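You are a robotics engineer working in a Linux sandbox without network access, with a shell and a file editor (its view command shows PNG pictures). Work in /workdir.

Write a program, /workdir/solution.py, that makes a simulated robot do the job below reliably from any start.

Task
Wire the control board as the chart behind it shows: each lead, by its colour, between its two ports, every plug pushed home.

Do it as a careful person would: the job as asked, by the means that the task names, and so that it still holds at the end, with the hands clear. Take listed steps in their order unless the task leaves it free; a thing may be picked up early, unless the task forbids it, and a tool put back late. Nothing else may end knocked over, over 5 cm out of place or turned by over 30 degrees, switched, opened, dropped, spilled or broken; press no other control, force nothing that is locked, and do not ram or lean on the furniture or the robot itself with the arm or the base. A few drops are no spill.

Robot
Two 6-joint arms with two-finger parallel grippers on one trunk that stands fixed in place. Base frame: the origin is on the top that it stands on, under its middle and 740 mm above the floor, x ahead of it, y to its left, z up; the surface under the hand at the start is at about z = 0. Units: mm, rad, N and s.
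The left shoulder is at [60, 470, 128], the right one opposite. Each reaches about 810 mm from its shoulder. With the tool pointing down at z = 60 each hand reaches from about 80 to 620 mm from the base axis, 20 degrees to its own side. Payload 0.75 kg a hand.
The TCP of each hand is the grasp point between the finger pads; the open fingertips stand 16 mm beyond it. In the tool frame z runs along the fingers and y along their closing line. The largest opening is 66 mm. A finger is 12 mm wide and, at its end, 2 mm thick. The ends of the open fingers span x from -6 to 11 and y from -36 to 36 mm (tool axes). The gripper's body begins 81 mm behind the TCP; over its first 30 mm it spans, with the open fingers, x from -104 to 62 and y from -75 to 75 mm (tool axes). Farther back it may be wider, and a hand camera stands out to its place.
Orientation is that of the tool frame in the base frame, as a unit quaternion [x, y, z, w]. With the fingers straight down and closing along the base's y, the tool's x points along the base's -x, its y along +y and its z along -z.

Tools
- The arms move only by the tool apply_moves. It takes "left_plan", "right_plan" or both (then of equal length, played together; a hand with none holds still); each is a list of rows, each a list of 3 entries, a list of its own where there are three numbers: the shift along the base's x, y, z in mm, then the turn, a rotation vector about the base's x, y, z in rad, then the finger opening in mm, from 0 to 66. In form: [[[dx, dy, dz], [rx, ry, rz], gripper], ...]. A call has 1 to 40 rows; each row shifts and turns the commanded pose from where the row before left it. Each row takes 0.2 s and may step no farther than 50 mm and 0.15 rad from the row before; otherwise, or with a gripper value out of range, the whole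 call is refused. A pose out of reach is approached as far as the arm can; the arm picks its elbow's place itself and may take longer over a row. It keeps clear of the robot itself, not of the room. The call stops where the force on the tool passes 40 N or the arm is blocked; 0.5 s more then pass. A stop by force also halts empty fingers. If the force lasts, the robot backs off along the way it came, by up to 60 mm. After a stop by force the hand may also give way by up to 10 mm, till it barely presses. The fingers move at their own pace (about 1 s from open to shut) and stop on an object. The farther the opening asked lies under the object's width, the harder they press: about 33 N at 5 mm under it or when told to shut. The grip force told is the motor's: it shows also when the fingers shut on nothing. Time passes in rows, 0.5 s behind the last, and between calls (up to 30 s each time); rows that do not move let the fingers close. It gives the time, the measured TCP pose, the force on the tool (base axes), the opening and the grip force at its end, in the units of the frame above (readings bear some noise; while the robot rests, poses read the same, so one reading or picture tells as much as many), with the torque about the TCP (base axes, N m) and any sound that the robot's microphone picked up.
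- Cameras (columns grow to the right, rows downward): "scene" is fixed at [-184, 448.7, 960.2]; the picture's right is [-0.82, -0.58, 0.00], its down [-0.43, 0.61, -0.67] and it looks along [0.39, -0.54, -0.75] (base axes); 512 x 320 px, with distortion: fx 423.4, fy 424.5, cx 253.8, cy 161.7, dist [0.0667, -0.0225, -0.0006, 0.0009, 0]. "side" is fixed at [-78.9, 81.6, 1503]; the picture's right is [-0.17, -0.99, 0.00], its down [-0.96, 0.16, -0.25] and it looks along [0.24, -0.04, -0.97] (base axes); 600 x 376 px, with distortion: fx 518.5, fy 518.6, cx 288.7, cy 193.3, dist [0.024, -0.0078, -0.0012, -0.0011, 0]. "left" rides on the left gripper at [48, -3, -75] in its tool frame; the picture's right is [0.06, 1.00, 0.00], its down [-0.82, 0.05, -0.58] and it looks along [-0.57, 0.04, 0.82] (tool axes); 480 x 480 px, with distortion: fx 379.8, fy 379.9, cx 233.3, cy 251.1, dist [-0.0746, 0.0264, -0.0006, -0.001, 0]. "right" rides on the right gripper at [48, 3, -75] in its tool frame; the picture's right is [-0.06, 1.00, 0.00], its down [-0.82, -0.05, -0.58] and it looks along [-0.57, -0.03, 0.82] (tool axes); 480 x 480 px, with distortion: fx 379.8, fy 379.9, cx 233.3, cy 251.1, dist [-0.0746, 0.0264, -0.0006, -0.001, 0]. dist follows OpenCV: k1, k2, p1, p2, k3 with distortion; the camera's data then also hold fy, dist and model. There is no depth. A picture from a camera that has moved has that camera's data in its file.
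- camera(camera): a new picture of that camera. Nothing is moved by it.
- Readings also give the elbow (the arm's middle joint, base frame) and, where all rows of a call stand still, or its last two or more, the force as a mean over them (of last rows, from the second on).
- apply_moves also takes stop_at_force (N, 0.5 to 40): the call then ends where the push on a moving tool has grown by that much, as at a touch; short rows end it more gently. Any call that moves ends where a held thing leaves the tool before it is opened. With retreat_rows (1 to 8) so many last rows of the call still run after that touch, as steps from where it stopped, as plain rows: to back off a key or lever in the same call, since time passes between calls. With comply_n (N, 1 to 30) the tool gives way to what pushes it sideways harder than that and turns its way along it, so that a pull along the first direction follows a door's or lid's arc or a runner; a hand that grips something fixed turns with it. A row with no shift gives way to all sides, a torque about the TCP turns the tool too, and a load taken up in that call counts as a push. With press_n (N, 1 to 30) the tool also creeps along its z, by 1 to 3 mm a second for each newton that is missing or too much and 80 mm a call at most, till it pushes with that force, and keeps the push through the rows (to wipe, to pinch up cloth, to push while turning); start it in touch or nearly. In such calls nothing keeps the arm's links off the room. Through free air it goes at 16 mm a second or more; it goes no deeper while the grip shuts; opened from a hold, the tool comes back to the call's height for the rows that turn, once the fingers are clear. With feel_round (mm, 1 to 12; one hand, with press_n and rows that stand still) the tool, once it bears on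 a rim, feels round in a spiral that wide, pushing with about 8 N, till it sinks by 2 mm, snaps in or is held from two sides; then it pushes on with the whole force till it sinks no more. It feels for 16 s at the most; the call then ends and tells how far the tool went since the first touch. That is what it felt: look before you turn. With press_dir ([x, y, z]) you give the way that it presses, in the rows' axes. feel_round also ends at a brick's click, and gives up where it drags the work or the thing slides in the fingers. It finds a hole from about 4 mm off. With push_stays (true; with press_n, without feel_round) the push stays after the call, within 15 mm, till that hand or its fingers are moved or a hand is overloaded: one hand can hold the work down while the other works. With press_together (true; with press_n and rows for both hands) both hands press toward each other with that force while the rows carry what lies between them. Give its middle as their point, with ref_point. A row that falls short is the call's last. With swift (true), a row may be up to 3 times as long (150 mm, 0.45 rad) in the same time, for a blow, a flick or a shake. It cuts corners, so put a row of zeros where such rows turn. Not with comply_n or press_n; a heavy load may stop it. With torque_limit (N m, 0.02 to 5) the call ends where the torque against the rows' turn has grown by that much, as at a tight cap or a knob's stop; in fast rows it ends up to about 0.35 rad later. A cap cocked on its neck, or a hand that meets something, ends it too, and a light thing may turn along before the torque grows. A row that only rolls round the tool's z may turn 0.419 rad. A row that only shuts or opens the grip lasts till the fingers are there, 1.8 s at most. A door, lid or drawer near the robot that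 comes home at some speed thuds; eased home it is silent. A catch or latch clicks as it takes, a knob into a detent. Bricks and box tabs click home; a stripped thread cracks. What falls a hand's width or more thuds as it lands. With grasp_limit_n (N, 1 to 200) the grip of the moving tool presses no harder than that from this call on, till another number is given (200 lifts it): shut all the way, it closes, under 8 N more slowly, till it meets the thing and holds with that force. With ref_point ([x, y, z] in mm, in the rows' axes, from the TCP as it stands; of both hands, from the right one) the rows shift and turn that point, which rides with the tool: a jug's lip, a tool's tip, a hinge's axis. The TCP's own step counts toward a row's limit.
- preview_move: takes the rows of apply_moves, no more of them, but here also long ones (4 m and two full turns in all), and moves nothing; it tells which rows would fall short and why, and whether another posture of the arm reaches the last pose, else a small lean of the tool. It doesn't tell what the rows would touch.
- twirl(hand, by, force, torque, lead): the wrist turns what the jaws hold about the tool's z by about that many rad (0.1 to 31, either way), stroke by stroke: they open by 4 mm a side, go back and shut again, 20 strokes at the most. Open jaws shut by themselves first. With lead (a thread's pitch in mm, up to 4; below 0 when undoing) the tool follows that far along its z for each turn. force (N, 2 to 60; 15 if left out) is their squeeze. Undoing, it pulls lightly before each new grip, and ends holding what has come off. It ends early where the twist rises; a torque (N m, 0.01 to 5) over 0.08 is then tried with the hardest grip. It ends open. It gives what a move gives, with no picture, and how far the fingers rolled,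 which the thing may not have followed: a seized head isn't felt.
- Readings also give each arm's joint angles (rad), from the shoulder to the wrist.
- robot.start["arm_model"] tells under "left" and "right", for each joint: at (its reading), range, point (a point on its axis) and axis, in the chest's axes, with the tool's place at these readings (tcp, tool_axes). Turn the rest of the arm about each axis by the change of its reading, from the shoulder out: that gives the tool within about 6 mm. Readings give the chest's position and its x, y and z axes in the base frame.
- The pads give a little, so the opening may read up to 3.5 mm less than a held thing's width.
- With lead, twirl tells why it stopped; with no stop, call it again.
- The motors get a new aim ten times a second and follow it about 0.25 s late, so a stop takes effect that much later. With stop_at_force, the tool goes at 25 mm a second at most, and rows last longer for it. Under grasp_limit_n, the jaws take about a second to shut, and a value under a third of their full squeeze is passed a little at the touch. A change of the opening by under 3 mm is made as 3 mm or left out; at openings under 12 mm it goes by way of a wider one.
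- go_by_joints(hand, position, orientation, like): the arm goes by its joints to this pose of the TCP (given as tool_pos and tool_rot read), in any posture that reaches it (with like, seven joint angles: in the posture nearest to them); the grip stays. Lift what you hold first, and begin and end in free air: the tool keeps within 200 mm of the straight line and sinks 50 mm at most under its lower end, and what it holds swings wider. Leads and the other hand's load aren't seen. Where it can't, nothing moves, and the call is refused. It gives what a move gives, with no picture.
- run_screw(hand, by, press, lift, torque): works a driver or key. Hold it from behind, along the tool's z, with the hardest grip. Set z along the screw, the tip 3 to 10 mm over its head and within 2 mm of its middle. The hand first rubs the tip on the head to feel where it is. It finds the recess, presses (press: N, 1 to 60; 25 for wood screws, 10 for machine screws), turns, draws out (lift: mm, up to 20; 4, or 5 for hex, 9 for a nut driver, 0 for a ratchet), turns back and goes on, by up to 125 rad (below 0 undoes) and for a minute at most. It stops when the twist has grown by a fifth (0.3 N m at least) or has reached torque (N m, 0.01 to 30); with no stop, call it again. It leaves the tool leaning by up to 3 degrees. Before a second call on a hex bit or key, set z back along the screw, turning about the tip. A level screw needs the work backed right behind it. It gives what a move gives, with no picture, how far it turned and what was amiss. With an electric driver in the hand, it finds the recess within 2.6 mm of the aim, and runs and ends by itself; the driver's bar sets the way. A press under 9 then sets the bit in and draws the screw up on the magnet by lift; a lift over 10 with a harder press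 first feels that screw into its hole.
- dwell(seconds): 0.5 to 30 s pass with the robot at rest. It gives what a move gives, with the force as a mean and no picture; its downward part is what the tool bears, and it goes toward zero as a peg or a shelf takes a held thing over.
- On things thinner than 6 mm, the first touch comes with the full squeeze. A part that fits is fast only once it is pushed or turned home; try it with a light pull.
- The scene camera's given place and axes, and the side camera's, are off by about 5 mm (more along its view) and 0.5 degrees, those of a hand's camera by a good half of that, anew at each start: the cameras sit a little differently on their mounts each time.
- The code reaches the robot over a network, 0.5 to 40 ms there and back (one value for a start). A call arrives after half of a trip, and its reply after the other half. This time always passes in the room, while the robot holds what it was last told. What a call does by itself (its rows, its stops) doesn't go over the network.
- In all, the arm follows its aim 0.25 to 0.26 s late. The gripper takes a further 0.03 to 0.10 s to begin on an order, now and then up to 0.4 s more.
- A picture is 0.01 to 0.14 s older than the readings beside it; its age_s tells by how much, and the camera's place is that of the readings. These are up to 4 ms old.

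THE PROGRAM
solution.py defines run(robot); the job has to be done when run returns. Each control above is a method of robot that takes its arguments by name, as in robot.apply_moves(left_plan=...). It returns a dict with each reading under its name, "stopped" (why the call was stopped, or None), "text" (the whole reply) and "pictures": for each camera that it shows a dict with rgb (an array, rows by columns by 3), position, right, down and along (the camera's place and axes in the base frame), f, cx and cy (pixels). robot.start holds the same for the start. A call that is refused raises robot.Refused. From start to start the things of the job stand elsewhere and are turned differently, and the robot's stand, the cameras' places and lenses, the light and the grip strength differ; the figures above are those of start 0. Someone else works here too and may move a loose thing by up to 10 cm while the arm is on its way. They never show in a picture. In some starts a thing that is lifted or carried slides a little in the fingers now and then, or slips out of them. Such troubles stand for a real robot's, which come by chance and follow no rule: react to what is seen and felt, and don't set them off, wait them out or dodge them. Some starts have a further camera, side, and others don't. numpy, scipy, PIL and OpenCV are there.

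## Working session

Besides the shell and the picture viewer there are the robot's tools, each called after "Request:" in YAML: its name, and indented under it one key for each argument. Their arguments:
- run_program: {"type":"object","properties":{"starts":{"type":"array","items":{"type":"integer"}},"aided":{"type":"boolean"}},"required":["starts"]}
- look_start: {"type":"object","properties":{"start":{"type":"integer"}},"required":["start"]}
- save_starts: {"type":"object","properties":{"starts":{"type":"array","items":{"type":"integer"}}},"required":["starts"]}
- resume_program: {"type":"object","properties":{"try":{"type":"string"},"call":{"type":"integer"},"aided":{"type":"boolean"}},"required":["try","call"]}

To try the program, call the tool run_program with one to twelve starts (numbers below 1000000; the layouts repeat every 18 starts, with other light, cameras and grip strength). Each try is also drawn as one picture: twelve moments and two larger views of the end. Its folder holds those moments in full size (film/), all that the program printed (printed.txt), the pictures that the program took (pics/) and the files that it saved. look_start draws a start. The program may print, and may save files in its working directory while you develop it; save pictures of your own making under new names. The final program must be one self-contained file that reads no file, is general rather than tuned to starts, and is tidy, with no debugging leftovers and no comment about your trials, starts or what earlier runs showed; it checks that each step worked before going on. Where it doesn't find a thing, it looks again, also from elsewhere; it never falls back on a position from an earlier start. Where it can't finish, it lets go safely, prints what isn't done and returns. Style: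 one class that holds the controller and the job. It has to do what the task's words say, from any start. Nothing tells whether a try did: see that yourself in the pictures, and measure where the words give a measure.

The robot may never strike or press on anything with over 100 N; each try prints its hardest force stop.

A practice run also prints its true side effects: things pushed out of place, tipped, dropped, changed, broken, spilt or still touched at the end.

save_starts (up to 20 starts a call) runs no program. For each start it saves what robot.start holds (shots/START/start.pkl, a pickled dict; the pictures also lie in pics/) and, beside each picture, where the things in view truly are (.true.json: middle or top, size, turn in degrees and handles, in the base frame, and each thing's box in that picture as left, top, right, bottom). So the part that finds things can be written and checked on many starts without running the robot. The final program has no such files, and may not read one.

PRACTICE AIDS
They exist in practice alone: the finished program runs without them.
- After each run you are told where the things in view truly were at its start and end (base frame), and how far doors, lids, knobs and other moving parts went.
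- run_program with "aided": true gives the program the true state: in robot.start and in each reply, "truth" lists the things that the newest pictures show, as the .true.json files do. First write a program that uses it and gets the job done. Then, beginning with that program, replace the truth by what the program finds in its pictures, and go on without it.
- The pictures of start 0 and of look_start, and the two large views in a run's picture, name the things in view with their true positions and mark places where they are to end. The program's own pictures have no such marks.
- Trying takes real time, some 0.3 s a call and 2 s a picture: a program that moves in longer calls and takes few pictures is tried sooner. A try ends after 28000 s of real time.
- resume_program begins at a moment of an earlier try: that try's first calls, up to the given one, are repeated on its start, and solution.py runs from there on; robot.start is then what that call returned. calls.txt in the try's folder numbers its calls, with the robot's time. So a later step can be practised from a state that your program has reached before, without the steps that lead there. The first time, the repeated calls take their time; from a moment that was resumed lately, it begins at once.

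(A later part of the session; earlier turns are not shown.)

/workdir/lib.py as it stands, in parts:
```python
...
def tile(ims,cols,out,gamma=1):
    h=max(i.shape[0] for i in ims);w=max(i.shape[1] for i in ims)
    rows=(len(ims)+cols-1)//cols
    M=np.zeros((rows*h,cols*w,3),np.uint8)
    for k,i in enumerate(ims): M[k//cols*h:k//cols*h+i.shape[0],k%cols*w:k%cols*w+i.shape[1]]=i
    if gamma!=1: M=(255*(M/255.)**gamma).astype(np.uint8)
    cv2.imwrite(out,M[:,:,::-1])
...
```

```bash
cd /workdir; cat src/c_ctrl.py src/x_dev.py src/e1.py; cat mont.py lib.py
```

```text
# ---------------------------------------------------------------------------- controller and job

class Wiring:
    """Drives the arms, keeps the calibration and the map of the bench, and does the job."""

    SLOT = {"left": slice(4, 16), "right": slice(16, 28)}

    def __init__(self, robot):
        self.robot = robot
        self.reply = robot.start
        chest = pose(np.array(self.reply["chest axes"], float).T, self.reply["chest position"])
        self.arm, self.q, self.aim, self.slack, self.mount, self.grip = {}, {}, {}, {}, {}, {}
        for hand in HANDS:
            model = self.reply["arm_model"][hand]
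            real = np.linalg.norm(model["axis"], axis=1) > 0.5
            axes = np.array(model["axis"], float)[real] @ chest[:3, :3].T
            u, _, v = np.linalg.svd(np.array(model["tool_axes"], float).T)
            self.arm[hand] = {"axis": axes / np.linalg.norm(axes, axis=1)[:, None], "real": real,
                              "point": apply(chest, np.array(model["point"])[real]),
                              "at": np.array(model["at"])[real], "range": np.array(model["range"])[real],
                              "tool": chest @ pose(u @ v, model["tcp"])}
            self.q[hand] = self.joints(hand)
            self.aim[hand] = self.q[hand].copy()
            self.slack[hand] = np.zeros(6)
            self.grip[hand] = OPEN
            self.mount[hand] = inverse(self.read_pose(hand)) @ camera_pose(self.reply["pictures"][hand])
        self.given_mount = dict(self.mount)
        # The board's place, height and yaw; for each arm its joints' errors and its hand's offset.
        self.state = np.zeros(28)
        arm_doubt = np.r_[np.array([0.8, 0.8, 0.8, 2, 2, 3.5]) * DEG, 4, 4, 4, 0.4 * DEG, 0.4 * DEG, 0.4 * DEG]
        self.doubt = np.diag(np.r_[30, 30, 0.4, 4 * DEG, arm_doubt, arm_doubt] ** 2)
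        self.drift = {hand: np.eye(4) for hand in HANDS}

    # ------------------------------------------------------------------------ where the hands are

    def read_pose(self, hand):
        return pose(Rotation.from_quat(self.reply[hand + "_tool_rot"]).as_matrix(), self.reply[hand + "_tool_pos"])

    def joints(self, hand):
        return np.array(self.reply[hand + "_joint angles"], float)[self.arm[hand]["real"]]

    def board(self, state=None):
        return flat(*(self.state if state is None else state)[:4])

    def modelled(self, hand, q, state=None):
        """The pose of the fingers at joint readings q, by the calibration."""
        errors = (self.state if state is None else state)[self.SLOT[hand]]
        return forward(self.arm[hand], q + errors[:6])[0] @ nudge(errors[6:])

    def hand_pose(self, hand):
        return self.modelled(hand, self.q[hand]) @ self.drift[hand]

    def joints_for(self, hand, target, near):
        """The joint readings at which the fingers are at target, or None."""
        errors = self.state[self.SLOT[hand]]
        q = solve(self.arm[hand], target @ inverse(nudge(errors[6:]) @ self.drift[hand]), near + errors[:6])
        return None if q is None else q - errors[:6]

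    # ------------------------------------------------------------------------ moving

    def send(self, hand, aims, **options):
        """Plays commanded joint angles, one row each."""
        for first in range(0, len(aims), 40):
            rows, before = [], forward(self.arm[hand], self.aim[hand])[0]
            for aim in aims[first:first + 40]:
                after = forward(self.arm[hand], aim)[0]
                step, before = gap(before, after), after
                rows.append([step[:3].tolist(), step[3:].tolist(), float(self.grip[hand])])
                self.aim[hand] = aim
            self.reply = self.robot.apply_moves(**{hand + "_plan": rows}, **options)
            self.q = {each: self.joints(each) for each in HANDS}
            if self.reply["stopped"]:
                self.aim[hand], self.slack[hand] = self.q[hand].copy(), np.zeros(6)
                return False
        return True

    def follow(self, hand, path, rest=0, **options):
        """Leads the joints through the readings in path, aiming ahead by what friction takes."""
        start = previous = self.q[hand]
        aim, slack, aims = self.aim[hand], self.slack[hand], []
        for q in path:
            step = q - previous
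            leaning = np.where(np.abs(step) > 0.03 * DEG, np.sign(step) * STICTION, slack)
            aim, slack, previous = aim + step + leaning - slack, leaning, q
            aims.append(aim)
        if not self.send(hand, aims + aims[-1:] * rest, **options):
            return False
        moved = (self.q[hand] - start) * np.sign(slack) > 0.15 * DEG
        self.slack[hand] = np.where(moved, slack, np.clip(slack + previous - self.q[hand], -STICTION, STICTION))
        return True

    def route(self, hand, targets, start, q, pace=28.0):
        """Joint readings along straight lines from start through the targets, or None."""
        path = []
        for target in targets:
            miss = gap(start, target)
            count = max(1, int(np.ceil(max(np.linalg.norm(miss[:3]) / pace, np.linalg.norm(miss[3:]) / 0.1))))
            for share in np.arange(1, count + 1) / count:
                between = pose(pose(miss[3:] * share)[:3, :3] @ start[:3, :3], start[:3, 3] + miss[:3] * share)
                q = self.joints_for(hand, between, q)
                if q is None:
                    return None
                path.append(q)
            start = target
        return path

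    def go(self, hand, *targets, pace=28.0, rest=0, **options):
        path = self.route(hand, targets, self.hand_pose(hand), self.q[hand], pace)
        return path is not None and self.follow(hand, path, rest, **options)

    def set_grip(self, hand, opening, rest=0, **options):
        self.grip[hand] = opening
        self.send(hand, [self.aim[hand]] * (1 + rest), **options)
        return self.reply[hand + "_gripper_width"]

    # ------------------------------------------------------------------------ looking

    def snap(self, hand):
        view = dict(self.robot.camera(camera=hand)["pictures"][hand], hand=hand)
        smooth = cv2.GaussianBlur(view["rgb"].astype(np.float32), (0, 0), 0.7)
        view.update(root=np.sqrt(smooth), log=np.log(smooth + 12), q=self.q[hand].copy(),
                    opening=self.reply[hand + "_gripper_width"])
        view["free"] = free_of_fingers(view, self.mount[hand], view["opening"])
        view["eye"] = self.hand_pose(hand) @ self.mount[hand]
        return view

    def register(self, view, coarse=False):
        """Finds the board in a picture, and by it the hand's true pose; the calibration learns from that."""
        hand, q = view["hand"], view["q"]
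        # The board's pose in the hand's frame, about a pivot at the fingers, and its doubt.
        expected = inverse(self.modelled(hand, q)) @ self.board()
        pivot = inverse(expected) @ pose(expected[:3, :3], (0, 0, 20))

        def seen_from(state):
            return inverse(self.modelled(hand, q, state)) @ self.board(state) @ pivot

        base = seen_from(self.state)
        slope = np.zeros((6, len(self.state)))
        for k in np.r_[0:4, self.SLOT[hand]]:
            slope[:, k] = offset(inverse(base) @ seen_from(self.state + 1e-4 * np.eye(len(self.state))[k])) / 1e-4
        prior = slope @ self.doubt @ slope.T + spread(0.6, 0.8, 0.5, 0.25, 0.2, 0.25)
        T = inverse(self.mount[hand]) @ base

        def measure(T, each):
            T = T @ inverse(pivot)
            rows = find_edges(view, T, BOARD_EDGES, each, 1.5 + each / 3) if each >= 2 else find_marks(view, T, each)
            if len(rows):
                rows[:, :3] = apply(inverse(pivot), rows[:, :3])
            return rows

        z = np.zeros(6)
        if coarse:
            score, found = match_board(view, T @ inverse(pivot), 30)
            if score < 0.45:
                return 0
            z = fit(view, T, prior, measure, (14, 9, 6, 4), offset(inverse(T) @ found @ pivot))[0]
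        z, left, residual = fit(view, T, prior, measure, (0.8, 0.4, 0.3), z)
        good = int(np.sum(np.abs(residual) < 2.5))
        if good < 4 or good < 0.7 * len(residual):
            return 0
        gain = self.doubt @ slope.T @ np.linalg.inv(prior)
        self.state = self.state + gain @ z
        self.doubt = self.doubt - gain @ (prior - left) @ gain.T
        true = self.board() @ pivot @ inverse(base @ nudge(z))
        self.drift[hand] = inverse(self.modelled(hand, q)) @ true
        view["eye"] = true @ self.mount[hand]
        return good


import pickle as _pickle, time as _time
np.set_printoptions(suppress=True, linewidth=200, precision=1)
class Tap:
    """development only: records every call"""
    def __init__(self, robot):
        self._r = robot; self.start = robot.start; self.Refused = robot.Refused; self.log = [('start', {}, self.slim(robot.start))]; self.truth = robot.start.get('truth'); self.n = 0
    def slim(self, r):
        r = dict(r); r['pictures'] = {c: dict(p, rgb=cv2.imencode('.png', p['rgb'])[1]) for c, p in r.get('pictures', {}).items()}; return r
    def __getattr__(self, name):
        def call(**kw):
            r = getattr(self._r, name)(**kw); self.log.append((name, kw, self.slim(r))); self.n += 1
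            if r.get('truth'): self.truth = r['truth']
            return r
        return call
    def save(self): _pickle.dump(self.log, open('log.pkl', 'wb'))
def degs(z): return np.r_[z[:3], np.degrees(z[3:])]
NOSE={'orange':10,'red':10,'white':9,'yellow':11,'blue':11}
def tplug(tap,name,near):
    c=[t for t in tap.truth if t['name']==name+' plug']; t=min(c,key=lambda t:np.hypot(*(np.array(t['centre'][:2])-near[:2])))
    return flat(*t['centre'],(t['yaw']+90)*DEG)@pose(shift=(t['size'][2]/2-NOSE[name],0,0)),t
def calib(w,h,by):
    w.state[:2]=420,by; V=[]
    for y,x,z,yaw,lean in ((-130,300,150,0,0),(-200,340,90,25,20),(-110,340,90,-25,10),(-120,360,55,0,25)):
        w.go(h,flat(x,by+y,z,yaw*DEG)@downward(lean*DEG),rest=2); V.append(w.snap(h))
    w.mount[h]=find_mount(V,w.mount[h])
    for k,v in enumerate(V):
        v['free']=free_of_fingers(v,w.mount[h],v['opening']); print('reg',w.register(v,coarse=k<3),w.state[:3],np.degrees(w.state[3]),degs(offset(w.drift[h])))
    print(np.degrees(w.state[w.SLOT[h]][:6]),degs(w.state[w.SLOT[h]][6:]))
def settle(w,h,T,n=3,**kw):
    for k in range(n):
        w.go(h,T,**kw); e=degs(gap(T,w.hand_pose(h))); print('   settle',e)
        if np.linalg.norm(e[:3])<.8: break
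def job(tap):
    w=Wiring(tap); h='right'; by=-186
    w.go('left',flat(300,420,220,0)@downward())
    calib(w,h,by)
    for name,near,port,lean in (('orange',(346,-259),8,20),('yellow',(246,-423),9,20)):
        P,t=tplug(tap,name,np.array(near)); P[2,3]=6.5; lean*=DEG
        G=pose(shift=(-20,0,-5.5))@downward(lean)@pose(shift=(-11.5,0,-15.6))
        up=lambda T,d: pose(shift=(0,0,d))@T
        w.grip[h]=34
        w.go(h,up(w.hand_pose(h),50),up(P@G,60)); w.snap(h)
        settle(w,h,up(P@G,20)); w.snap(h)
        settle(w,h,P@G,pace=8); w.snap(h)
        print('grip',w.set_grip(h,0),w.reply[h+'_grip_force'],w.reply[h+'_force']); w.snap(h)
        inh=inverse(w.hand_pose(h))@P
        w.go(h,up(w.hand_pose(h),45)); w.snap(h)
        Q=w.board()@pose(shift=(0,PORTS[port][0],PORT_Z)); at=lambda d: Q@pose(shift=(-NOSE[name]-d,0,0))@inverse(inh)
        w.go(h,up(at(40),30),at(30)); 
        for d in (30,18,8,3):
            settle(w,h,at(d),pace=8); v=w.snap(h); print(name,d,'reg',w.register(v),'est',degs(offset(inverse(Q)@w.hand_pose(h)@inh)),'true',degs(offset(inverse(Q)@tplug(tap,name,Q[:3,3])[0])),tplug(tap,name,Q[:3,3])[1]['tilt'],w.reply[h+'_force'])
        for k in range(14):
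            T=forward(w.arm[h],w.aim[h])[0]; T[0,3]+=3; w.send(h,[solve(w.arm[h],T,w.aim[h])]); v=w.snap(h); rd=degs(offset(inverse(Q)@w.hand_pose(h)@inh))
            st=(w.state.copy(),w.doubt.copy(),dict(w.drift)); n=w.register(v); 
            print(k,'read',rd,n,'seen',degs(offset(inverse(Q)@w.hand_pose(h)@inh)),'true',degs(offset(inverse(Q)@tplug(tap,name,Q[:3,3])[0]))[[0,1,2,5]],tplug(tap,name,Q[:3,3])[1]['tilt'],w.reply[h+'_force'],w.reply['stopped'],[l for l in w.reply['text'].split('\n') if 'sound' in l or 'click' in l])
            w.state,w.doubt,w.drift=st
            if w.reply['stopped']: break
        w.aim[h]=w.aim[h]; w.send(h,[w.q[h]+(w.aim[h]-w.q[h])*u for u in (.7,.4,.1,0)]); w.slack[h]*=0
        w.set_grip(h,30); w.snap(h); w.go(h,up(w.hand_pose(h),50)); w.snap(h); print('end',degs(offset(inverse(Q)@tplug(tap,name,Q[:3,3])[0])))
def run(robot):
    tap=Tap(robot)
    try: job(tap)
    finally: tap.save()
import sys,cv2,numpy as np
def mont(files,out,cols,scale=1.0,crop=None):
    ims=[]
    for f in files:
        im=cv2.imread(f)
        if im is None: im=np.zeros((10,10,3),np.uint8)
        if crop: im=im[crop[1]:crop[3],crop[0]:crop[2]]
        im=cv2.resize(im,None,fx=scale,fy=scale,interpolation=cv2.INTER_CUBIC if scale>=1 else cv2.INTER_AREA)
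        cv2.putText(im,'/'.join(f.split('/')[-3:]).replace('pics/',''),(2,12),0,0.4,(0,255,255),1)
        ims.append(im)
    h=max(i.shape[0] for i in ims);w=max(i.shape[1] for i in ims)
    rows=(len(ims)+cols-1)//cols
    M=np.zeros((rows*h,cols*w,3),np.uint8)
    for k,i in enumerate(ims): M[k//cols*h:k//cols*h+i.shape[0],k%cols*w:k%cols*w+i.shape[1]]=i
    cv2.imwrite(out,M)
if __name__=='__main__':
    a=sys.argv
    crop=None
    if ',' in a[4]: crop=[int(x) for x in a[4].split(',')]; fs=a[5:]
    else: fs=a[4:]
    mont(fs,a[1],int(a[2]),float(a[3]),crop)
import pickle,cv2,numpy as np,glob,json
from scipy.spatial.transform import Rotation as Rot
def pics(run):
    out=[]
    for e in pickle.load(open(f'runs/{run}/log.pkl','rb')):
        if e[0]=='pic':
            p=dict(e[2]['pictures'][e[1]]); p['hand']=e[1]; p['rd']=e[3]; p['truth']=e[2].get('truth'); out.append(p)
    return out
def start(run): return pickle.load(open(f'runs/{run}/log.pkl','rb'))[0][1]
def camRT(p):
    R=np.array([p['right'],p['down'],p['along']],float).T
    u,_,v=np.linalg.svd(R)
    return u@v,np.array(p['position'],float)
def proj(p,X,R=None,t=None):
    if R is None: R,t=camRT(p)
    Y=(np.asarray(X,float)-t)@R
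    x=Y[...,0]/Y[...,2]; y=Y[...,1]/Y[...,2]; k1,k2,p1,p2,k3=p['dist']; r2=x*x+y*y
    s=1+k1*r2+k2*r2*r2
    return np.stack([p['f']*(x*s+2*p1*x*y+p2*(r2+2*x*x))+p['cx'],p['fy']*(y*s+p1*(r2+2*y*y)+2*p2*x*y)+p['cy']],-1)
def rays(p,uv,R=None):
    if R is None: R=camRT(p)[0]
    K=np.array([[p['f'],0,p['cx']],[0,p['fy'],p['cy']],[0,0,1]])
    n=cv2.undistortPoints(np.asarray(uv,float).reshape(-1,1,2),K,np.array(p['dist'],float)).reshape(-1,2)
    return np.c_[n,np.ones(len(n))]@R.T
def onplane(p,uv,ax,val,R=None,t=None):
    if R is None: R,t=camRT(p)
    d=rays(p,uv,R); return t+d*((val-t[ax])/d[:,ax])[:,None]
def tile(ims,cols,out,gamma=1):
    h=max(i.shape[0] for i in ims);w=max(i.shape[1] for i in ims)
    rows=(len(ims)+cols-1)//cols
    M=np.zeros((rows*h,cols*w,3),np.uint8)
    for k,i in enumerate(ims): M[k//cols*h:k//cols*h+i.shape[0],k%cols*w:k%cols*w+i.shape[1]]=i
    if gamma!=1: M=(255*(M/255.)**gamma).astype(np.uint8)
    cv2.imwrite(out,M[:,:,::-1])
def zoom(im,s,crop=None,grid=0):
    x0=y0=0
    if crop: x0,y0=crop[:2]; im=im[crop[1]:crop[3],crop[0]:crop[2]]
    im=cv2.resize(im,None,fx=s,fy=s,interpolation=cv2.INTER_CUBIC)
    if grid:
        for x in range(0,640,grid):
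            X=int((x-x0+.5)*s); cv2.line(im,(X,0),(X,6),(255,255,0)); cv2.putText(im,str(x),(X+2,16),0,.35,(255,255,0))
            Y=int((x-y0+.5)*s); cv2.line(im,(0,Y),(6,Y),(255,255,0)); cv2.putText(im,str(x),(8,Y+4),0,.35,(255,255,0))
    return im
```

```bash
cd /workdir; cat runs/005_start0/printed.txt; ls runs/005_start0 runs/005_start0/pics | head -100
```

```text
reg 27 [ 421.8 -185.2    0. ] -0.26311789519941525 [ 0.   0.2 -0.2 -0.1  0.  -0.1]
reg 19 [ 422.8 -183.8    0. ] -0.14841637004308797 [ 0.1  0.  -0.  -0.  -0.  -0.1]
reg 23 [ 420.8 -183.6    0. ] 0.601609452245634 [-0.1 -0.3  0.   0.   0.   0.1]
reg 11 [ 419.3 -183.4    0. ] 0.8507131074359684 [-0.  -0.3  0.  -0.  -0.   0. ]
[-0.   0.   0.4  2.4 -1.9 -1.5] [-2.  -0.   2.3 -0.3 -0.3 -0. ]
   settle [-0.1  1.9  1.9  0.1 -0.   0.4]
   settle [-0.6  0.4 -1.  -0.1  0.1  0.2]
   settle [ 0.8 -1.5 -1.1 -0.   0.1 -0.3]
   settle [-0.2 -0.3  1.3 -0.  -0.4 -0.1]
   settle [-0.5  0.5 -0.6  0.1  0.2  0.1]
   settle [ 0.2 -1.3 -1.1 -0.2  0.   0.3]
grip 11.2 33.5 [6.5, 2.1, -0.4]
   settle [-0.9  0.9 -1.1  0.2 -0.1  0. ]
   settle [1.7 0.3 1.1 0.2 0.2 0.1]
   settle [ 1.4 -0.4  1.1  0.  -0.4 -0. ]
orange 30 reg 6 est [-38.7  -0.3   1.3  -0.   -0.4   0. ] true [-36.2  -8.1   1.    0.    0.   -0.9] 90 [5.4, 2.0, -2.6]
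   settle [-3.3 -0.1 -1.8 -0.5  0.4  0. ]
   settle [ 1.3  1.3  0.3  0.3  0.1 -0.1]
   settle [ 0.6 -0.4  0.7 -0.4 -0.2 -0.1]
orange 18 reg 6 est [-27.4  -0.9   1.5  -0.3  -0.2  -0.1] true [-24.2  -8.3   1.    0.    0.   -0.9] 90 [6.2, 2.9, -3.1]
   settle [-1.9 -0.4 -1.5  0.2  0.1 -0.1]
   settle [ 1.4 -0.6  0.7 -0.1 -0.   0.3]
   settle [ 0.6  0.3 -0.1  0.  -0.3  0.1]
orange 8 reg 7 est [-17.7   0.4  -1.1   0.   -0.2   0.1] true [-14.2  -7.4  -1.    0.    0.   -0.9] 90 [0.8, -0.7, 1.3]
   settle [-2.3 -0.2 -2.1  0.1  0.7 -0.4]
   settle [-1.4 -0.1 -1.7 -0.   0.3 -0.4]
   settle [-1.3 -0.1 -1.6 -0.2  0.2 -0.1]
orange 3 reg 4 est [-14.1  -0.   -0.9  -0.3   0.2  -0.1] true [-11.2  -7.5  -1.    0.    0.   -0.9] 89 [-7.3, -1.4, -2.7]
0 read [-13.6   0.6   0.1  -0.1   0.3   0.4] 5 seen [-13.6   0.3  -0.8  -0.1   0.3   0.4] true [-11.2  -8.5  -1.   -0.9] 89 [-14.2, -2.4, -3.3] None []
1 read [-13.6   0.2   0.6  -0.1   0.5   0.2] 5 seen [-13.5   0.4  -0.2  -0.1   0.6   0.2] true [-11.2  -7.5  -0.   -0.9] 88 [-17.8, -3.2, -3.1] None []
2 read [-12.6   1.7   2.1   0.1   0.6   0.3] 5 seen [-12.6   1.4   1.5   0.1   0.6   0.3] true [-10.2  -8.    1.   -2.9] 85 [-25.2, -5.1, -0.4] None []
3 read [-8.2  2.4  5.5  0.3  0.1  0.3] 5 seen [-8.2  2.   4.6  0.3  0.2  0.3] true [-10.2  -7.5   2.   -4.9] 81 [-24.7, -5.8, 1.6] None []
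4 read [ 3.8  3.6 14.   0.7 -1.5  0.6] 0 seen [ 3.8  3.6 14.   0.7 -1.5  0.6] true [-14.3  -5.7  -6.    6.1] 60 [-4.8, -1.8, 0.5] None []
5 read [ 7.6  2.4 16.1  0.9 -2.1  0.5] 0 seen [ 7.6  2.4 16.1  0.9 -2.1  0.5] true [-59.4  43.7 -14.   54.1] 90 [0.2, 0.5, -0.4] stopped in row 1 (right hand): the held thing left the tool; the commanded pose is now the measured one []
end [-59.4  43.7 -14.    0.    0.   54.1]
   settle [-1.1 -1.8  1.  -0.5  0.4 -0. ]
   settle [-1.5  0.2 -1.6  0.   0.2 -0.2]
   settle [ 1.  -0.2  0.9  0.2 -0.1  0.3]
   settle [-0.4 -0.4  0.9 -0.  -0.1 -0. ]
   settle [-0.3 -0.1 -0.2 -0.  -0.  -0. ]
grip 14.9 32.5 [-2.9, -1.9, 2.4]
   settle [-4.2 -2.1 -4.8 -0.2  0.5 -0.2]
   settle [-0.9 -0.1 -0.2 -0.   0.2  0.2]
   settle [ 0.6 -0.7  0.1 -0.2  0.  -0.2]
yellow 30 reg 7 est [-40.9  -0.9  -0.1  -0.2   0.   -0.1] true [-46.9  -7.    0.9   0.    0.   -2.7] 90 [-4.1, -2.6, -0.1]
   settle [-2.   0.2 -1.7  0.3  0.3 -0.3]
   settle [ 2.1  0.6  1.7 -0.1 -0.5  0.6]
   settle [ 0.2 -0.   0.7  0.2  0.1 -0.3]
yellow 18 reg 7 est [-28.5  -0.4   0.5   0.2   0.1  -0.3] true [-34.9  -6.1   0.9   0.    0.   -2.7] 90 [0.3, 1.4, 1.7]
   settle [-2.7 -0.8 -1.6 -0.2  0.3 -0.5]
   settle [ 1.7  0.1 -0.3  0.2  0.1  0.4]
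   settle [ 1.6 -0.3  0.9 -0.3 -0.2  0.1]
yellow 8 reg 5 est [-17.5  -0.2   0.9  -0.3  -0.2   0.1] true [-23.9  -6.    1.9   0.    0.   -1.7] 90 [4.8, 0.9, -3.5]
   settle [-1.2  1.2  0.6  0.1 -0.1 -0.3]
   settle [ 0.5 -0.9  0.1  0.1  0.1  0. ]
   settle [ 0.5  0.6 -0.5 -0.1 -0.2  0.4]
yellow 3 reg 5 est [-13.3   0.7  -0.3  -0.1  -0.2   0.3] true [-18.9  -5.1   0.9   0.    0.   -1.7] 90 [1.2, -0.6, 1.8]
0 read [-13.3   0.7  -2.6  -0.2   0.1   0.3] 7 seen [-13.3   0.4  -3.7  -0.1   0.1   0.3] true [-19.9  -6.1  -2.1  -1.7] 90 [-4.4, -1.0, 0.6] None []
1 read [-11.6   0.5  -3.3  -0.2   0.3   0.4] 7 seen [-11.9   0.3  -3.8  -0.2   0.3   0.4] true [-17.9  -6.1  -3.1  -1.7] 90 [-5.0, -1.9, -0.1] None []
2 read [-9.   0.1 -3.3 -0.3  0.4  0.4] 5 seen [-9.1  0.  -3.3 -0.3  0.4  0.4] true [-14.9  -6.1  -2.1  -1.7] 90 [-5.5, -2.2, -0.5] None []
3 read [-6.2 -0.3 -4.  -0.3  0.4  0.3] 5 seen [-6.4 -0.2 -4.3 -0.3  0.4  0.3] true [-11.9  -6.2  -3.1  -1.7] 90 [-5.4, -1.9, -0.3] None []
4 read [-6.1  0.1 -5.6 -0.4  0.9  0.5] 5 seen [-6.3 -0.  -5.7 -0.4  0.9  0.5] true [-11.9  -6.2  -4.1  -1.7] 89 [-11.1, -1.6, 2.3] None []
5 read [-6.   0.5 -7.5 -0.5  1.4  0.5] 6 seen [-6.4  0.2 -7.5 -0.5  1.5  0.5] true [-11.9  -6.2  -6.1  -1.7] 89 [-16.4, -2.0, 3.2] None []
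6 read [-5.9  0.7 -9.  -0.6  1.8  0.4] 6 seen [-6.2  0.3 -9.1 -0.5  1.9  0.4] true [-11.9  -6.2  -8.1  -1.7] 88 [-21.6, -3.0, 4.6] None []
7 read [ -5.3   0.7 -10.9  -0.6   2.5   0.3] 6 seen [ -5.8   0.5 -11.1  -0.6   2.5   0.3] true [-11.9  -5.9  -9.1  -0.7] 88 [-28.8, -2.9, 6.8] None []
8 read [ -4.9   0.9 -11.7  -0.8   2.8   0.3] 6 seen [ -5.1   0.5 -12.1  -0.8   2.9   0.4] true [-11.9  -5.9 -10.1  -0.7] 90 [-32.1, -2.8, 6.3] None []
9 read [ -4.5   1.  -13.2  -0.9   3.3   0.4] 6 seen [ -4.8   0.6 -13.3  -0.9   3.4   0.5] true [-11.9  -5.9 -11.1  -0.7] 93 [-34.0, -3.1, 7.1] None []
10 read [ -3.4   0.3 -14.9  -1.    3.7   0.3] 6 seen [ -4.7   0.2 -14.5  -0.9   3.8   0.3] true [-11.9  -5.9 -12.1  -0.7] 95 [-35.6, -4.3, 8.1] None []
11 read [ -0.9   0.7 -15.6  -1.    3.8   0.4] 6 seen [ -1.9   0.3 -15.3  -0.9   3.9   0.4] true [-11.9  -5.9 -12.1  -0.7] 95 [-37.0, -3.5, 7.5] None []
12 read [  2.1   0.8 -15.8  -1.    3.8   0.4] 6 seen [  1.6   0.5 -15.9  -0.9   3.9   0.4] true [-11.9  -5.9 -12.1  -0.7] 95 [-33.2, -2.1, 2.6] None []
13 read [  6.6   1.  -16.   -1.    3.7   0.3] 5 seen [  6.9   0.8 -16.3  -0.9   3.7   0.4] true [-11.9  -5.9 -12.1  -0.7] 95 [-28.7, -0.5, 1.3] None []
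end [-15.2 -13.6 -13.1   0.    0.  -11.7]
runs/005_start0:
calls.txt
film
film.png
log.pkl
pics
printed.txt
solution.py

runs/005_start0/pics:
000_left.json
000_left.png
000_right.json
000_right.png
000_scene.json
000_scene.png
000_side.json
000_side.png
003_right.json
003_right.png
006_right.json
006_right.png
008_right.json
008_right.png
010_right.json
010_right.png
013_right.json
013_right.png
017_right.json
017_right.png
022_right.json
022_right.png
024_right.json
024_right.png
026_right.json
026_right.png
032_right.json
032_right.png
036_right.json
036_right.png
041_right.json
041_right.png
045_right.json
045_right.png
047_right.json
047_right.png
050_right.json
050_right.png
052_right.json
052_right.png
054_right.json
054_right.png
056_right.json
056_right.png
058_right.json
058_right.png
062_right.json
062_right.png
064_right.json
064_right.png
067_right.json
067_right.png
071_right.json
071_right.png
074_right.json
074_right.png
077_right.json
077_right.png
079_right.json
079_right.png
085_right.json
085_right.png
089_right.json
089_right.png
094_right.json
094_right.png
098_right.json
098_right.png
100_right.json
100_right.png
103_right.json
103_right.png
105_right.json
105_right.png
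107_right.json
107_right.png
109_right.json
109_right.png
111_right.json
111_right.png
113_right.json
113_right.png
115_right.json
115_right.png
118_right.json
118_right.png
120_right.json
120_right.png
122_right.json
122_right.png
```

```bash
cd /workdir; P=runs/005_start0/pics; python3 mont.py v/a.png 3 1.0 $P/013_right.png $P/017_right.png $P/022_right.png $P/024_right.png $P/026_right.png $P/036_right.png; python3 mont.py v/b.png 3 1.0 $P/067_right.png $P/071_right.png $P/074_right.png $P/077_right.png $P/079_right.png $P/094_right.png
```

```text
(no output)
```

View /workdir/v/a.png

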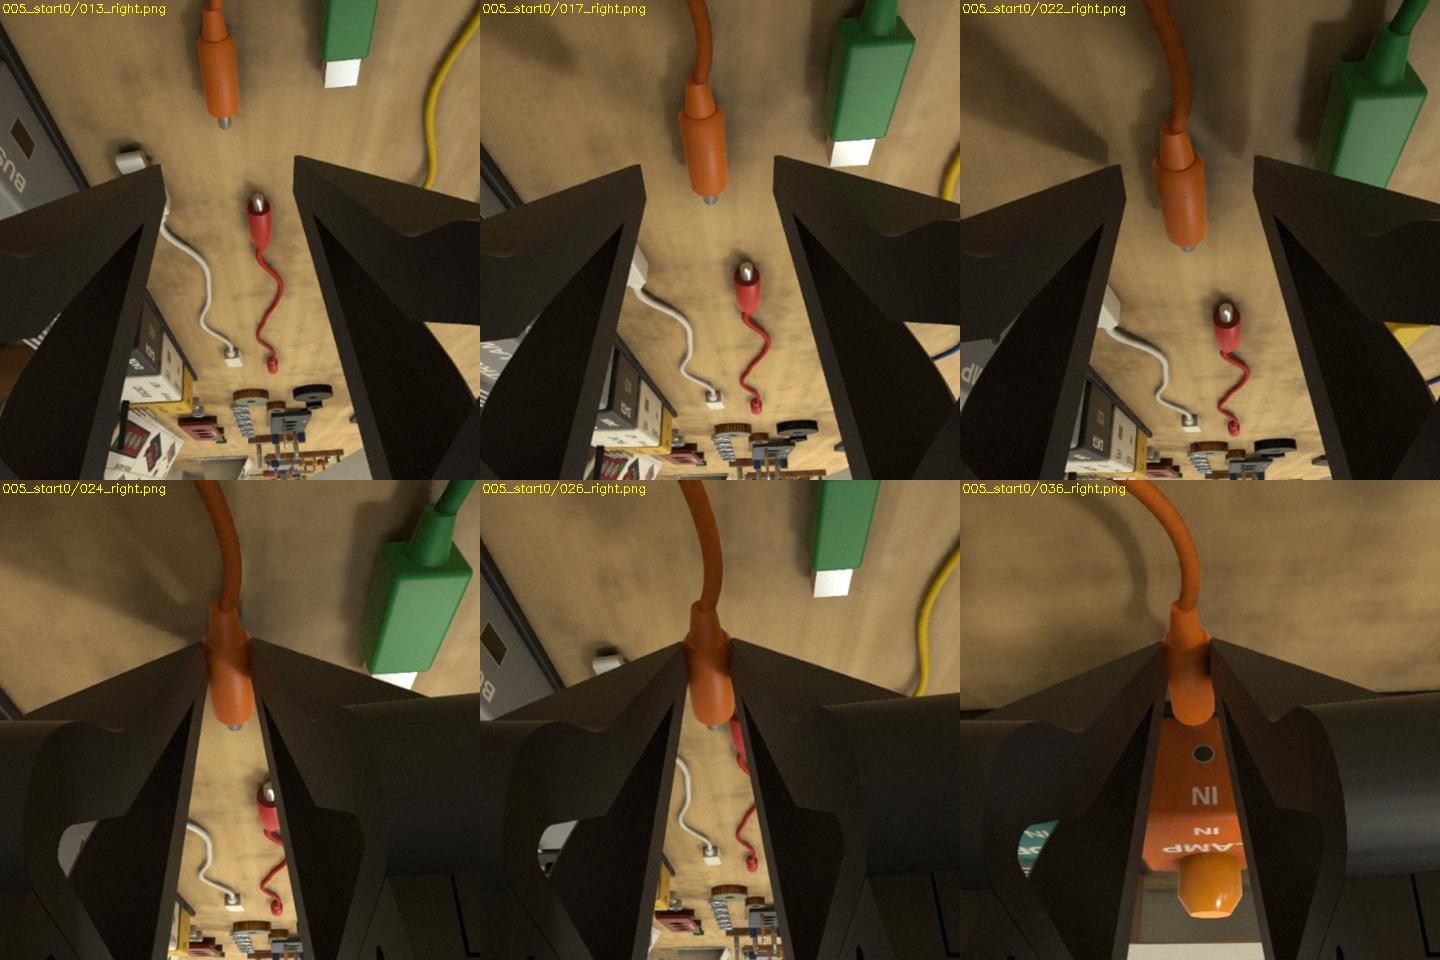

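View /workdir/v/b.png

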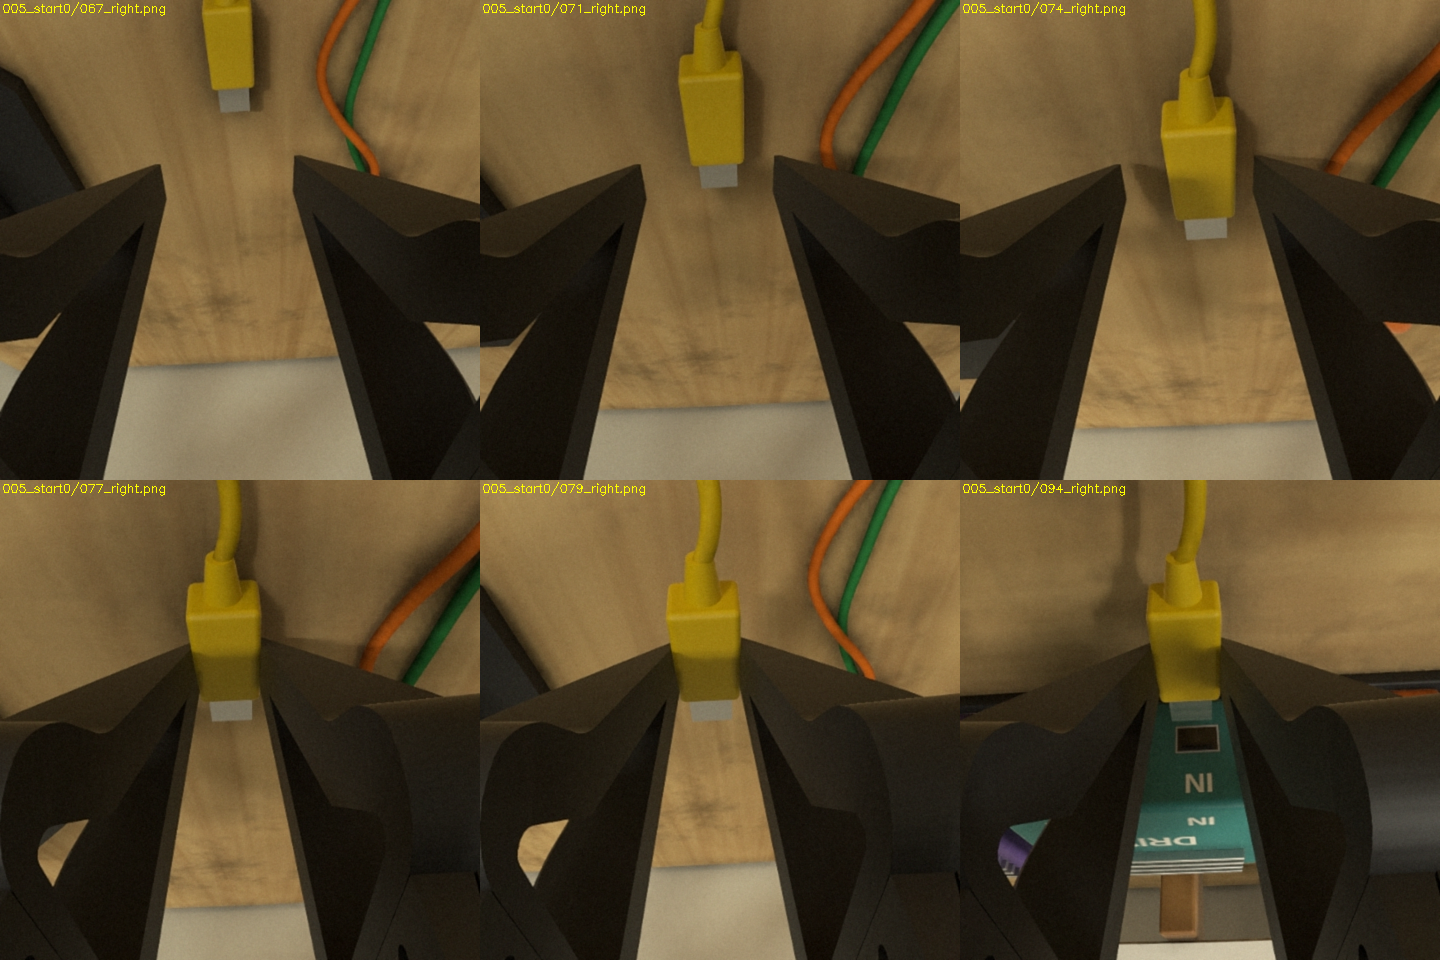

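```bash
cd /workdir; python3 mont.py v/a.png 6 0.55 $(for i in $(seq 0 17); do echo shots/$i/pics/000_right.png; done); ls shots/0/pics; python3 - <<'E'
import json
t=json.load(open('/workdir/shots/0/pics/000_right.true.json'))
print(json.dumps(t)[:1500])
E
cat t_mark.py | head -30
```

```text
000_left.json
000_left.png
000_left.true.json
000_right.json
000_right.png
000_right.true.json
000_scene.json
000_scene.png
000_scene.true.json
000_side.json
000_side.png
000_side.true.json
{"time_s": 0.0, "things": [{"name": "red lead", "centre": [329.0, -38.0, 3.0], "corners": [[325.0, 71.0, 6.0], [333.0, -147.0, 6.0], [333.0, -147.0, 6.0], [325.0, 71.0, 6.0]], "top_z": 6.0, "box": [462, 50, 487, 61]}, {"name": "red plug", "centre": [325.0, 93.0, 6.0], "size": [13.0, 13.0, 48.0], "yaw": 2.0, "tilt": 90, "foot_top_z": [0.0, 13.0]}, {"name": "red plug", "centre": [333.0, -168.0, 6.0], "size": [13.0, 13.0, 48.0], "yaw": -178.0, "tilt": 90, "foot_top_z": [0.0, 13.0], "box": [413, 47, 465, 66]}, {"name": "blue lead", "centre": [178.0, -41.0, 3.0], "corners": [[162.0, 67.0, 7.0], [193.0, -149.0, 7.0], [193.0, -149.0, 7.0], [162.0, 67.0, 7.0]], "top_z": 7.0}, {"name": "blue plug", "centre": [159.0, 90.0, 7.0], "size": [16.0, 13.0, 51.0], "yaw": 8.0, "tilt": 90, "foot_top_z": [0.0, 13.0]}, {"name": "blue plug", "centre": [197.0, -172.0, 7.0], "size": [16.0, 13.0, 51.0], "yaw": -172.0, "tilt": 90, "foot_top_z": [0.0, 13.0]}, {"name": "white lead", "centre": [378.0, -72.0, 3.0], "corners": [[368.0, 36.0, 6.0], [387.0, -181.0, 6.0], [387.0, -181.0, 6.0], [368.0, 36.0, 6.0]], "top_z": 6.0, "box": [415, 92, 489, 121]}, {"name": "white plug", "centre": [366.0, 58.0, 6.0], "size": [16.0, 12.0, 47.0], "yaw": 5.0, "tilt": 90, "foot_top_z": [0.0, 12.0]}, {"name": "white plug", "centre": [389.0, -202.0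, 6.0], "size": [16.0, 12.0, 47.0], "yaw": -175.0, "tilt": 90, "foot_top_z": [0.0, 12.0], "box": [368, 106, 416, 129]}, {"name": "orange lead", "centre": [346.0, -389.0, 3.0], "cor
import sys; sys.path.insert(0,'src')
from a_geom import *
from lib import pics,start,tile,zoom,pickle
np.set_printoptions(suppress=True,linewidth=220,precision=2)
def mkview(p):
    v=dict(p); g=cv2.GaussianBlur(p['rgb'].astype(np.float32),(0,0),.7); v['root']=np.sqrt(g); v['log']=np.log(g+12); v['opening']=p['rd'][p['hand']+'_gripper_width']; return v
def mount0(st,h): return inverse(pose(Rotation.from_quat(st[h+'_tool_rot']).as_matrix(),st[h+'_tool_pos']))@camera_pose(st['pictures'][h])
if __name__=='__main__':
  V,_,_=pickle.load(open('ba2.pkl','rb')); res={}; ims=[]
  for run in ('003_start0','003_start3','003_start6'):
    A=[mkview(p) for p in pics(run)]; P=[p for p in A if p['opening']>60]; st=start(run); M={}
    for h in HANDS:
        m0=mount0(st,h); hv=[p for p in P if p['hand']==h]
        for k in (0,4,8): M[h]=find_mount(hv[k:k+3],m0); print(run,h,offset(m0@inverse(M[h]))*[1,1,1,57,57,57] if M[h] is not None else None)
    for i in (1,24,26,30):
        v=A[i]; f=free_of_fingers(v,M[v['hand']],v['opening'],0); im=v['rgb'].copy(); im[...,0][f==0]+=60; ims.append(im)
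    for v in V:
        if v['run']!=run: continue
        p=P[v['i']]; p['free']=free_of_fingers(p,M[p['hand']],p['opening']); T=inverse(pose(v['R'],v['t']-[0,0,1]))
        z,S,r=fit(p,T,spread(10,10,10,3,3,3),lambda T,s:find_marks(p,T,s),(.5,.2)); T=T@nudge(z); f=find_marks(p,T,.2)
        for row in f:
            d=(project(p,apply(T,row[:3]))-row[3:5])@row[5:7]; res.setdefault((int(row[8]),int(abs(row[5])>.7)),[]).append(d*np.linalg.norm(apply(T,row[:3]))/380*np.sign(row[5] if abs(row[5])>.7 else row[6]))
  for k in range(43): print(k,*[f'{len(r):3d} {np.median(r):5.2f} {1.48*np.median(np.abs(r-np.median(r))):.2f} |' for j in (0,1) for r in [np.array(res.get((k,j),[0]))]],end='\n' if k%3==2 else '   ')
  tile(ims[:8],4,'v/a.png',.7)
```

View /workdir/v/a.png

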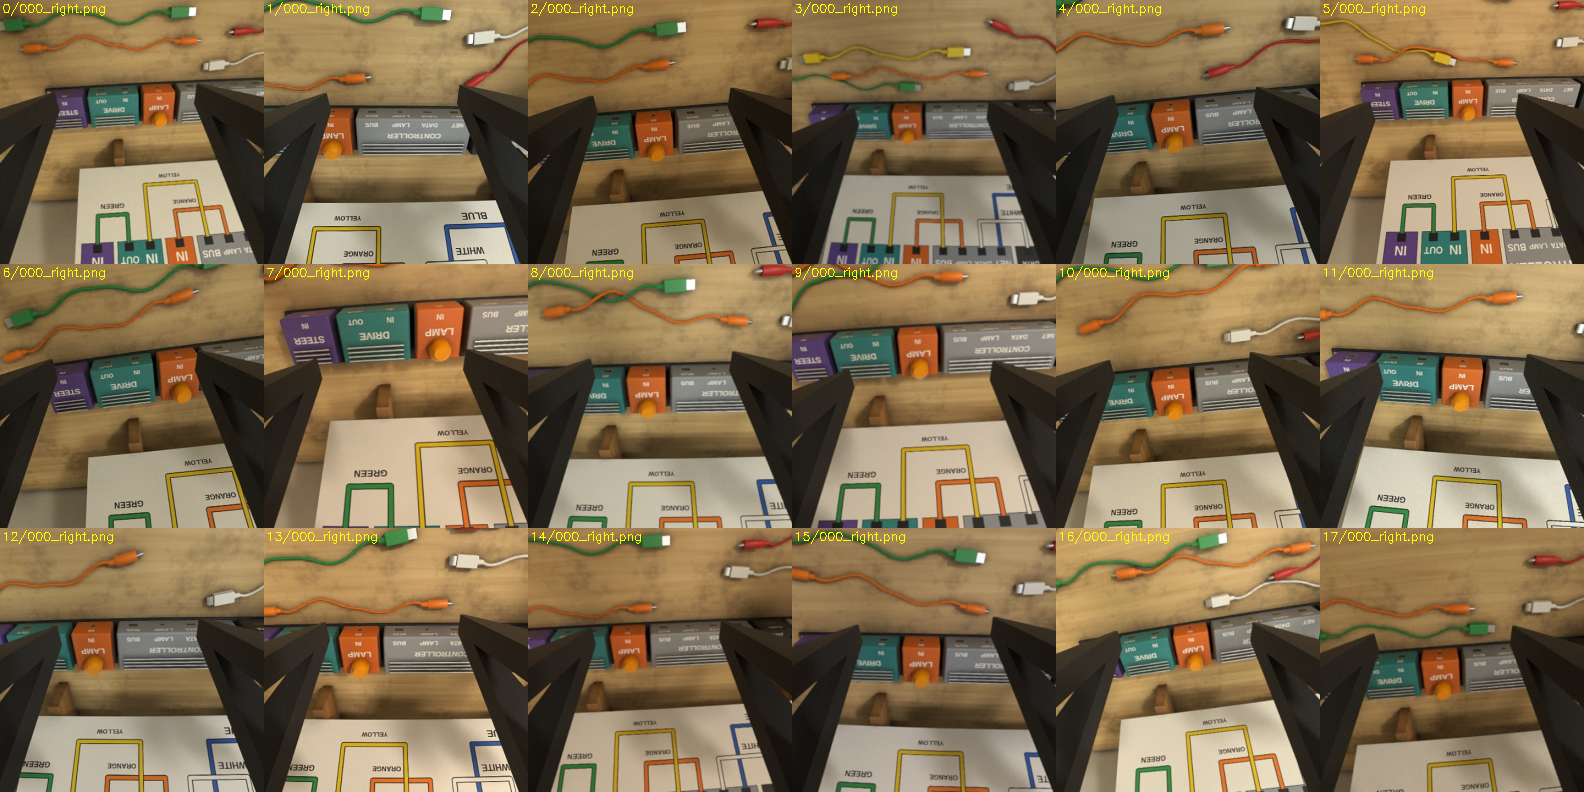

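```bash
cd /workdir; cat > t_col.py <<'E'
import sys; sys.path.insert(0,'src')
from a_geom import *
from lib import tile
import glob
ims=[]
for s in range(18):
    H=np.zeros((260,260,3),np.float32);N=np.zeros((260,260),np.float32)
    for h in ('left','right'):
        rgb=cv2.imread(f'shots/{s}/pics/000_{h}.png')[:,:,::-1]
        g=cv2.GaussianBlur(rgb.astype(np.float32),(0,0),.7)[:160]
        L=np.log(g+12); u=L[...,0]-L[...,1]; v=L[...,2]-L[...,1]
        m=(u>.05)&(u<.45)&(v<-.25)&(v>-.75)&(g[...,1]>60)
        w=np.median(L[m],0); print(s,h,np.round(np.exp(w)-12),round(w[0]-w[1],2),round(w[2]-w[1],2))
        L=L-w; u=L[...,0]-L[...,1]; v=L[...,2]-L[...,1]
        X=np.clip((u*80+130).astype(int),0,259);Y=np.clip((170-v*80).astype(int),0,259)
        np.add.at(H,(Y,X),g);np.add.at(N,(Y,X),1)
    im=H/np.maximum(N,1)[...,None]; im[N<2]=255
    for k in np.arange(-1.5,2,.5): cv2.line(im,(int(130+k*80),0),(int(130+k*80),4),(0,0,0)); cv2.line(im,(0,int(170-k*80)),(4,int(170-k*80)),(0,0,0))
    ims.append(im.astype(np.uint8))
tile(ims,6,'v/a.png')
E
python3 t_col.py
```

```text
0 left [132. 104.  66.] 0.22 -0.4
0 right [154. 124.  78.] 0.2 -0.42
1 left [130. 109.  69.] 0.17 -0.4
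1 right [171. 143.  95.] 0.16 -0.37
2 left [145. 103.  57.] 0.32 -0.51
2 right [144. 111.  64.] 0.24 -0.48
3 left [146. 119.  80.] 0.19 -0.35
3 right [141. 116.  77.] 0.18 -0.36
4 left [130. 107.  69.] 0.18 -0.38
4 right [148. 123.  81.] 0.17 -0.37
5 left [174. 136.  83.] 0.23 -0.44
5 right [172. 134.  82.] 0.23 -0.44
6 left [159. 127.  79.] 0.21 -0.42
6 right [141. 114.  71.] 0.2 -0.42
7 left [154. 123.  77.] 0.2 -0.41
7 right [162. 125.  77.] 0.24 -0.43
8 left [197. 169. 113.] 0.15 -0.37
8 right [163. 137.  90.] 0.16 -0.38
9 left [161. 135.  90.] 0.17 -0.36
9 right [158. 125.  80.] 0.21 -0.4
10 left [186. 153.  95.] 0.18 -0.43
10 right [168. 136.  84.] 0.2 -0.43
11 left [181. 148.  98.] 0.19 -0.38
11 right [178. 151. 100.] 0.15 -0.38
12 left [181. 155. 105.] 0.14 -0.36
12 right [157. 131.  86.] 0.17 -0.38
13 left [198. 164. 110.] 0.18 -0.37
13 right [185. 146.  91.] 0.22 -0.43
14 left [151. 125.  81.] 0.18 -0.38
14 right [152. 117.  72.] 0.24 -0.43
15 left [147. 120.  81.] 0.19 -0.35
15 right [151. 122.  83.] 0.19 -0.35
16 left [199. 156.  97.] 0.23 -0.43
16 right [192. 157. 100.] 0.19 -0.41
17 left [147. 113.  70.] 0.24 -0.42
17 right [153. 121.  75.] 0.22 -0.43
```

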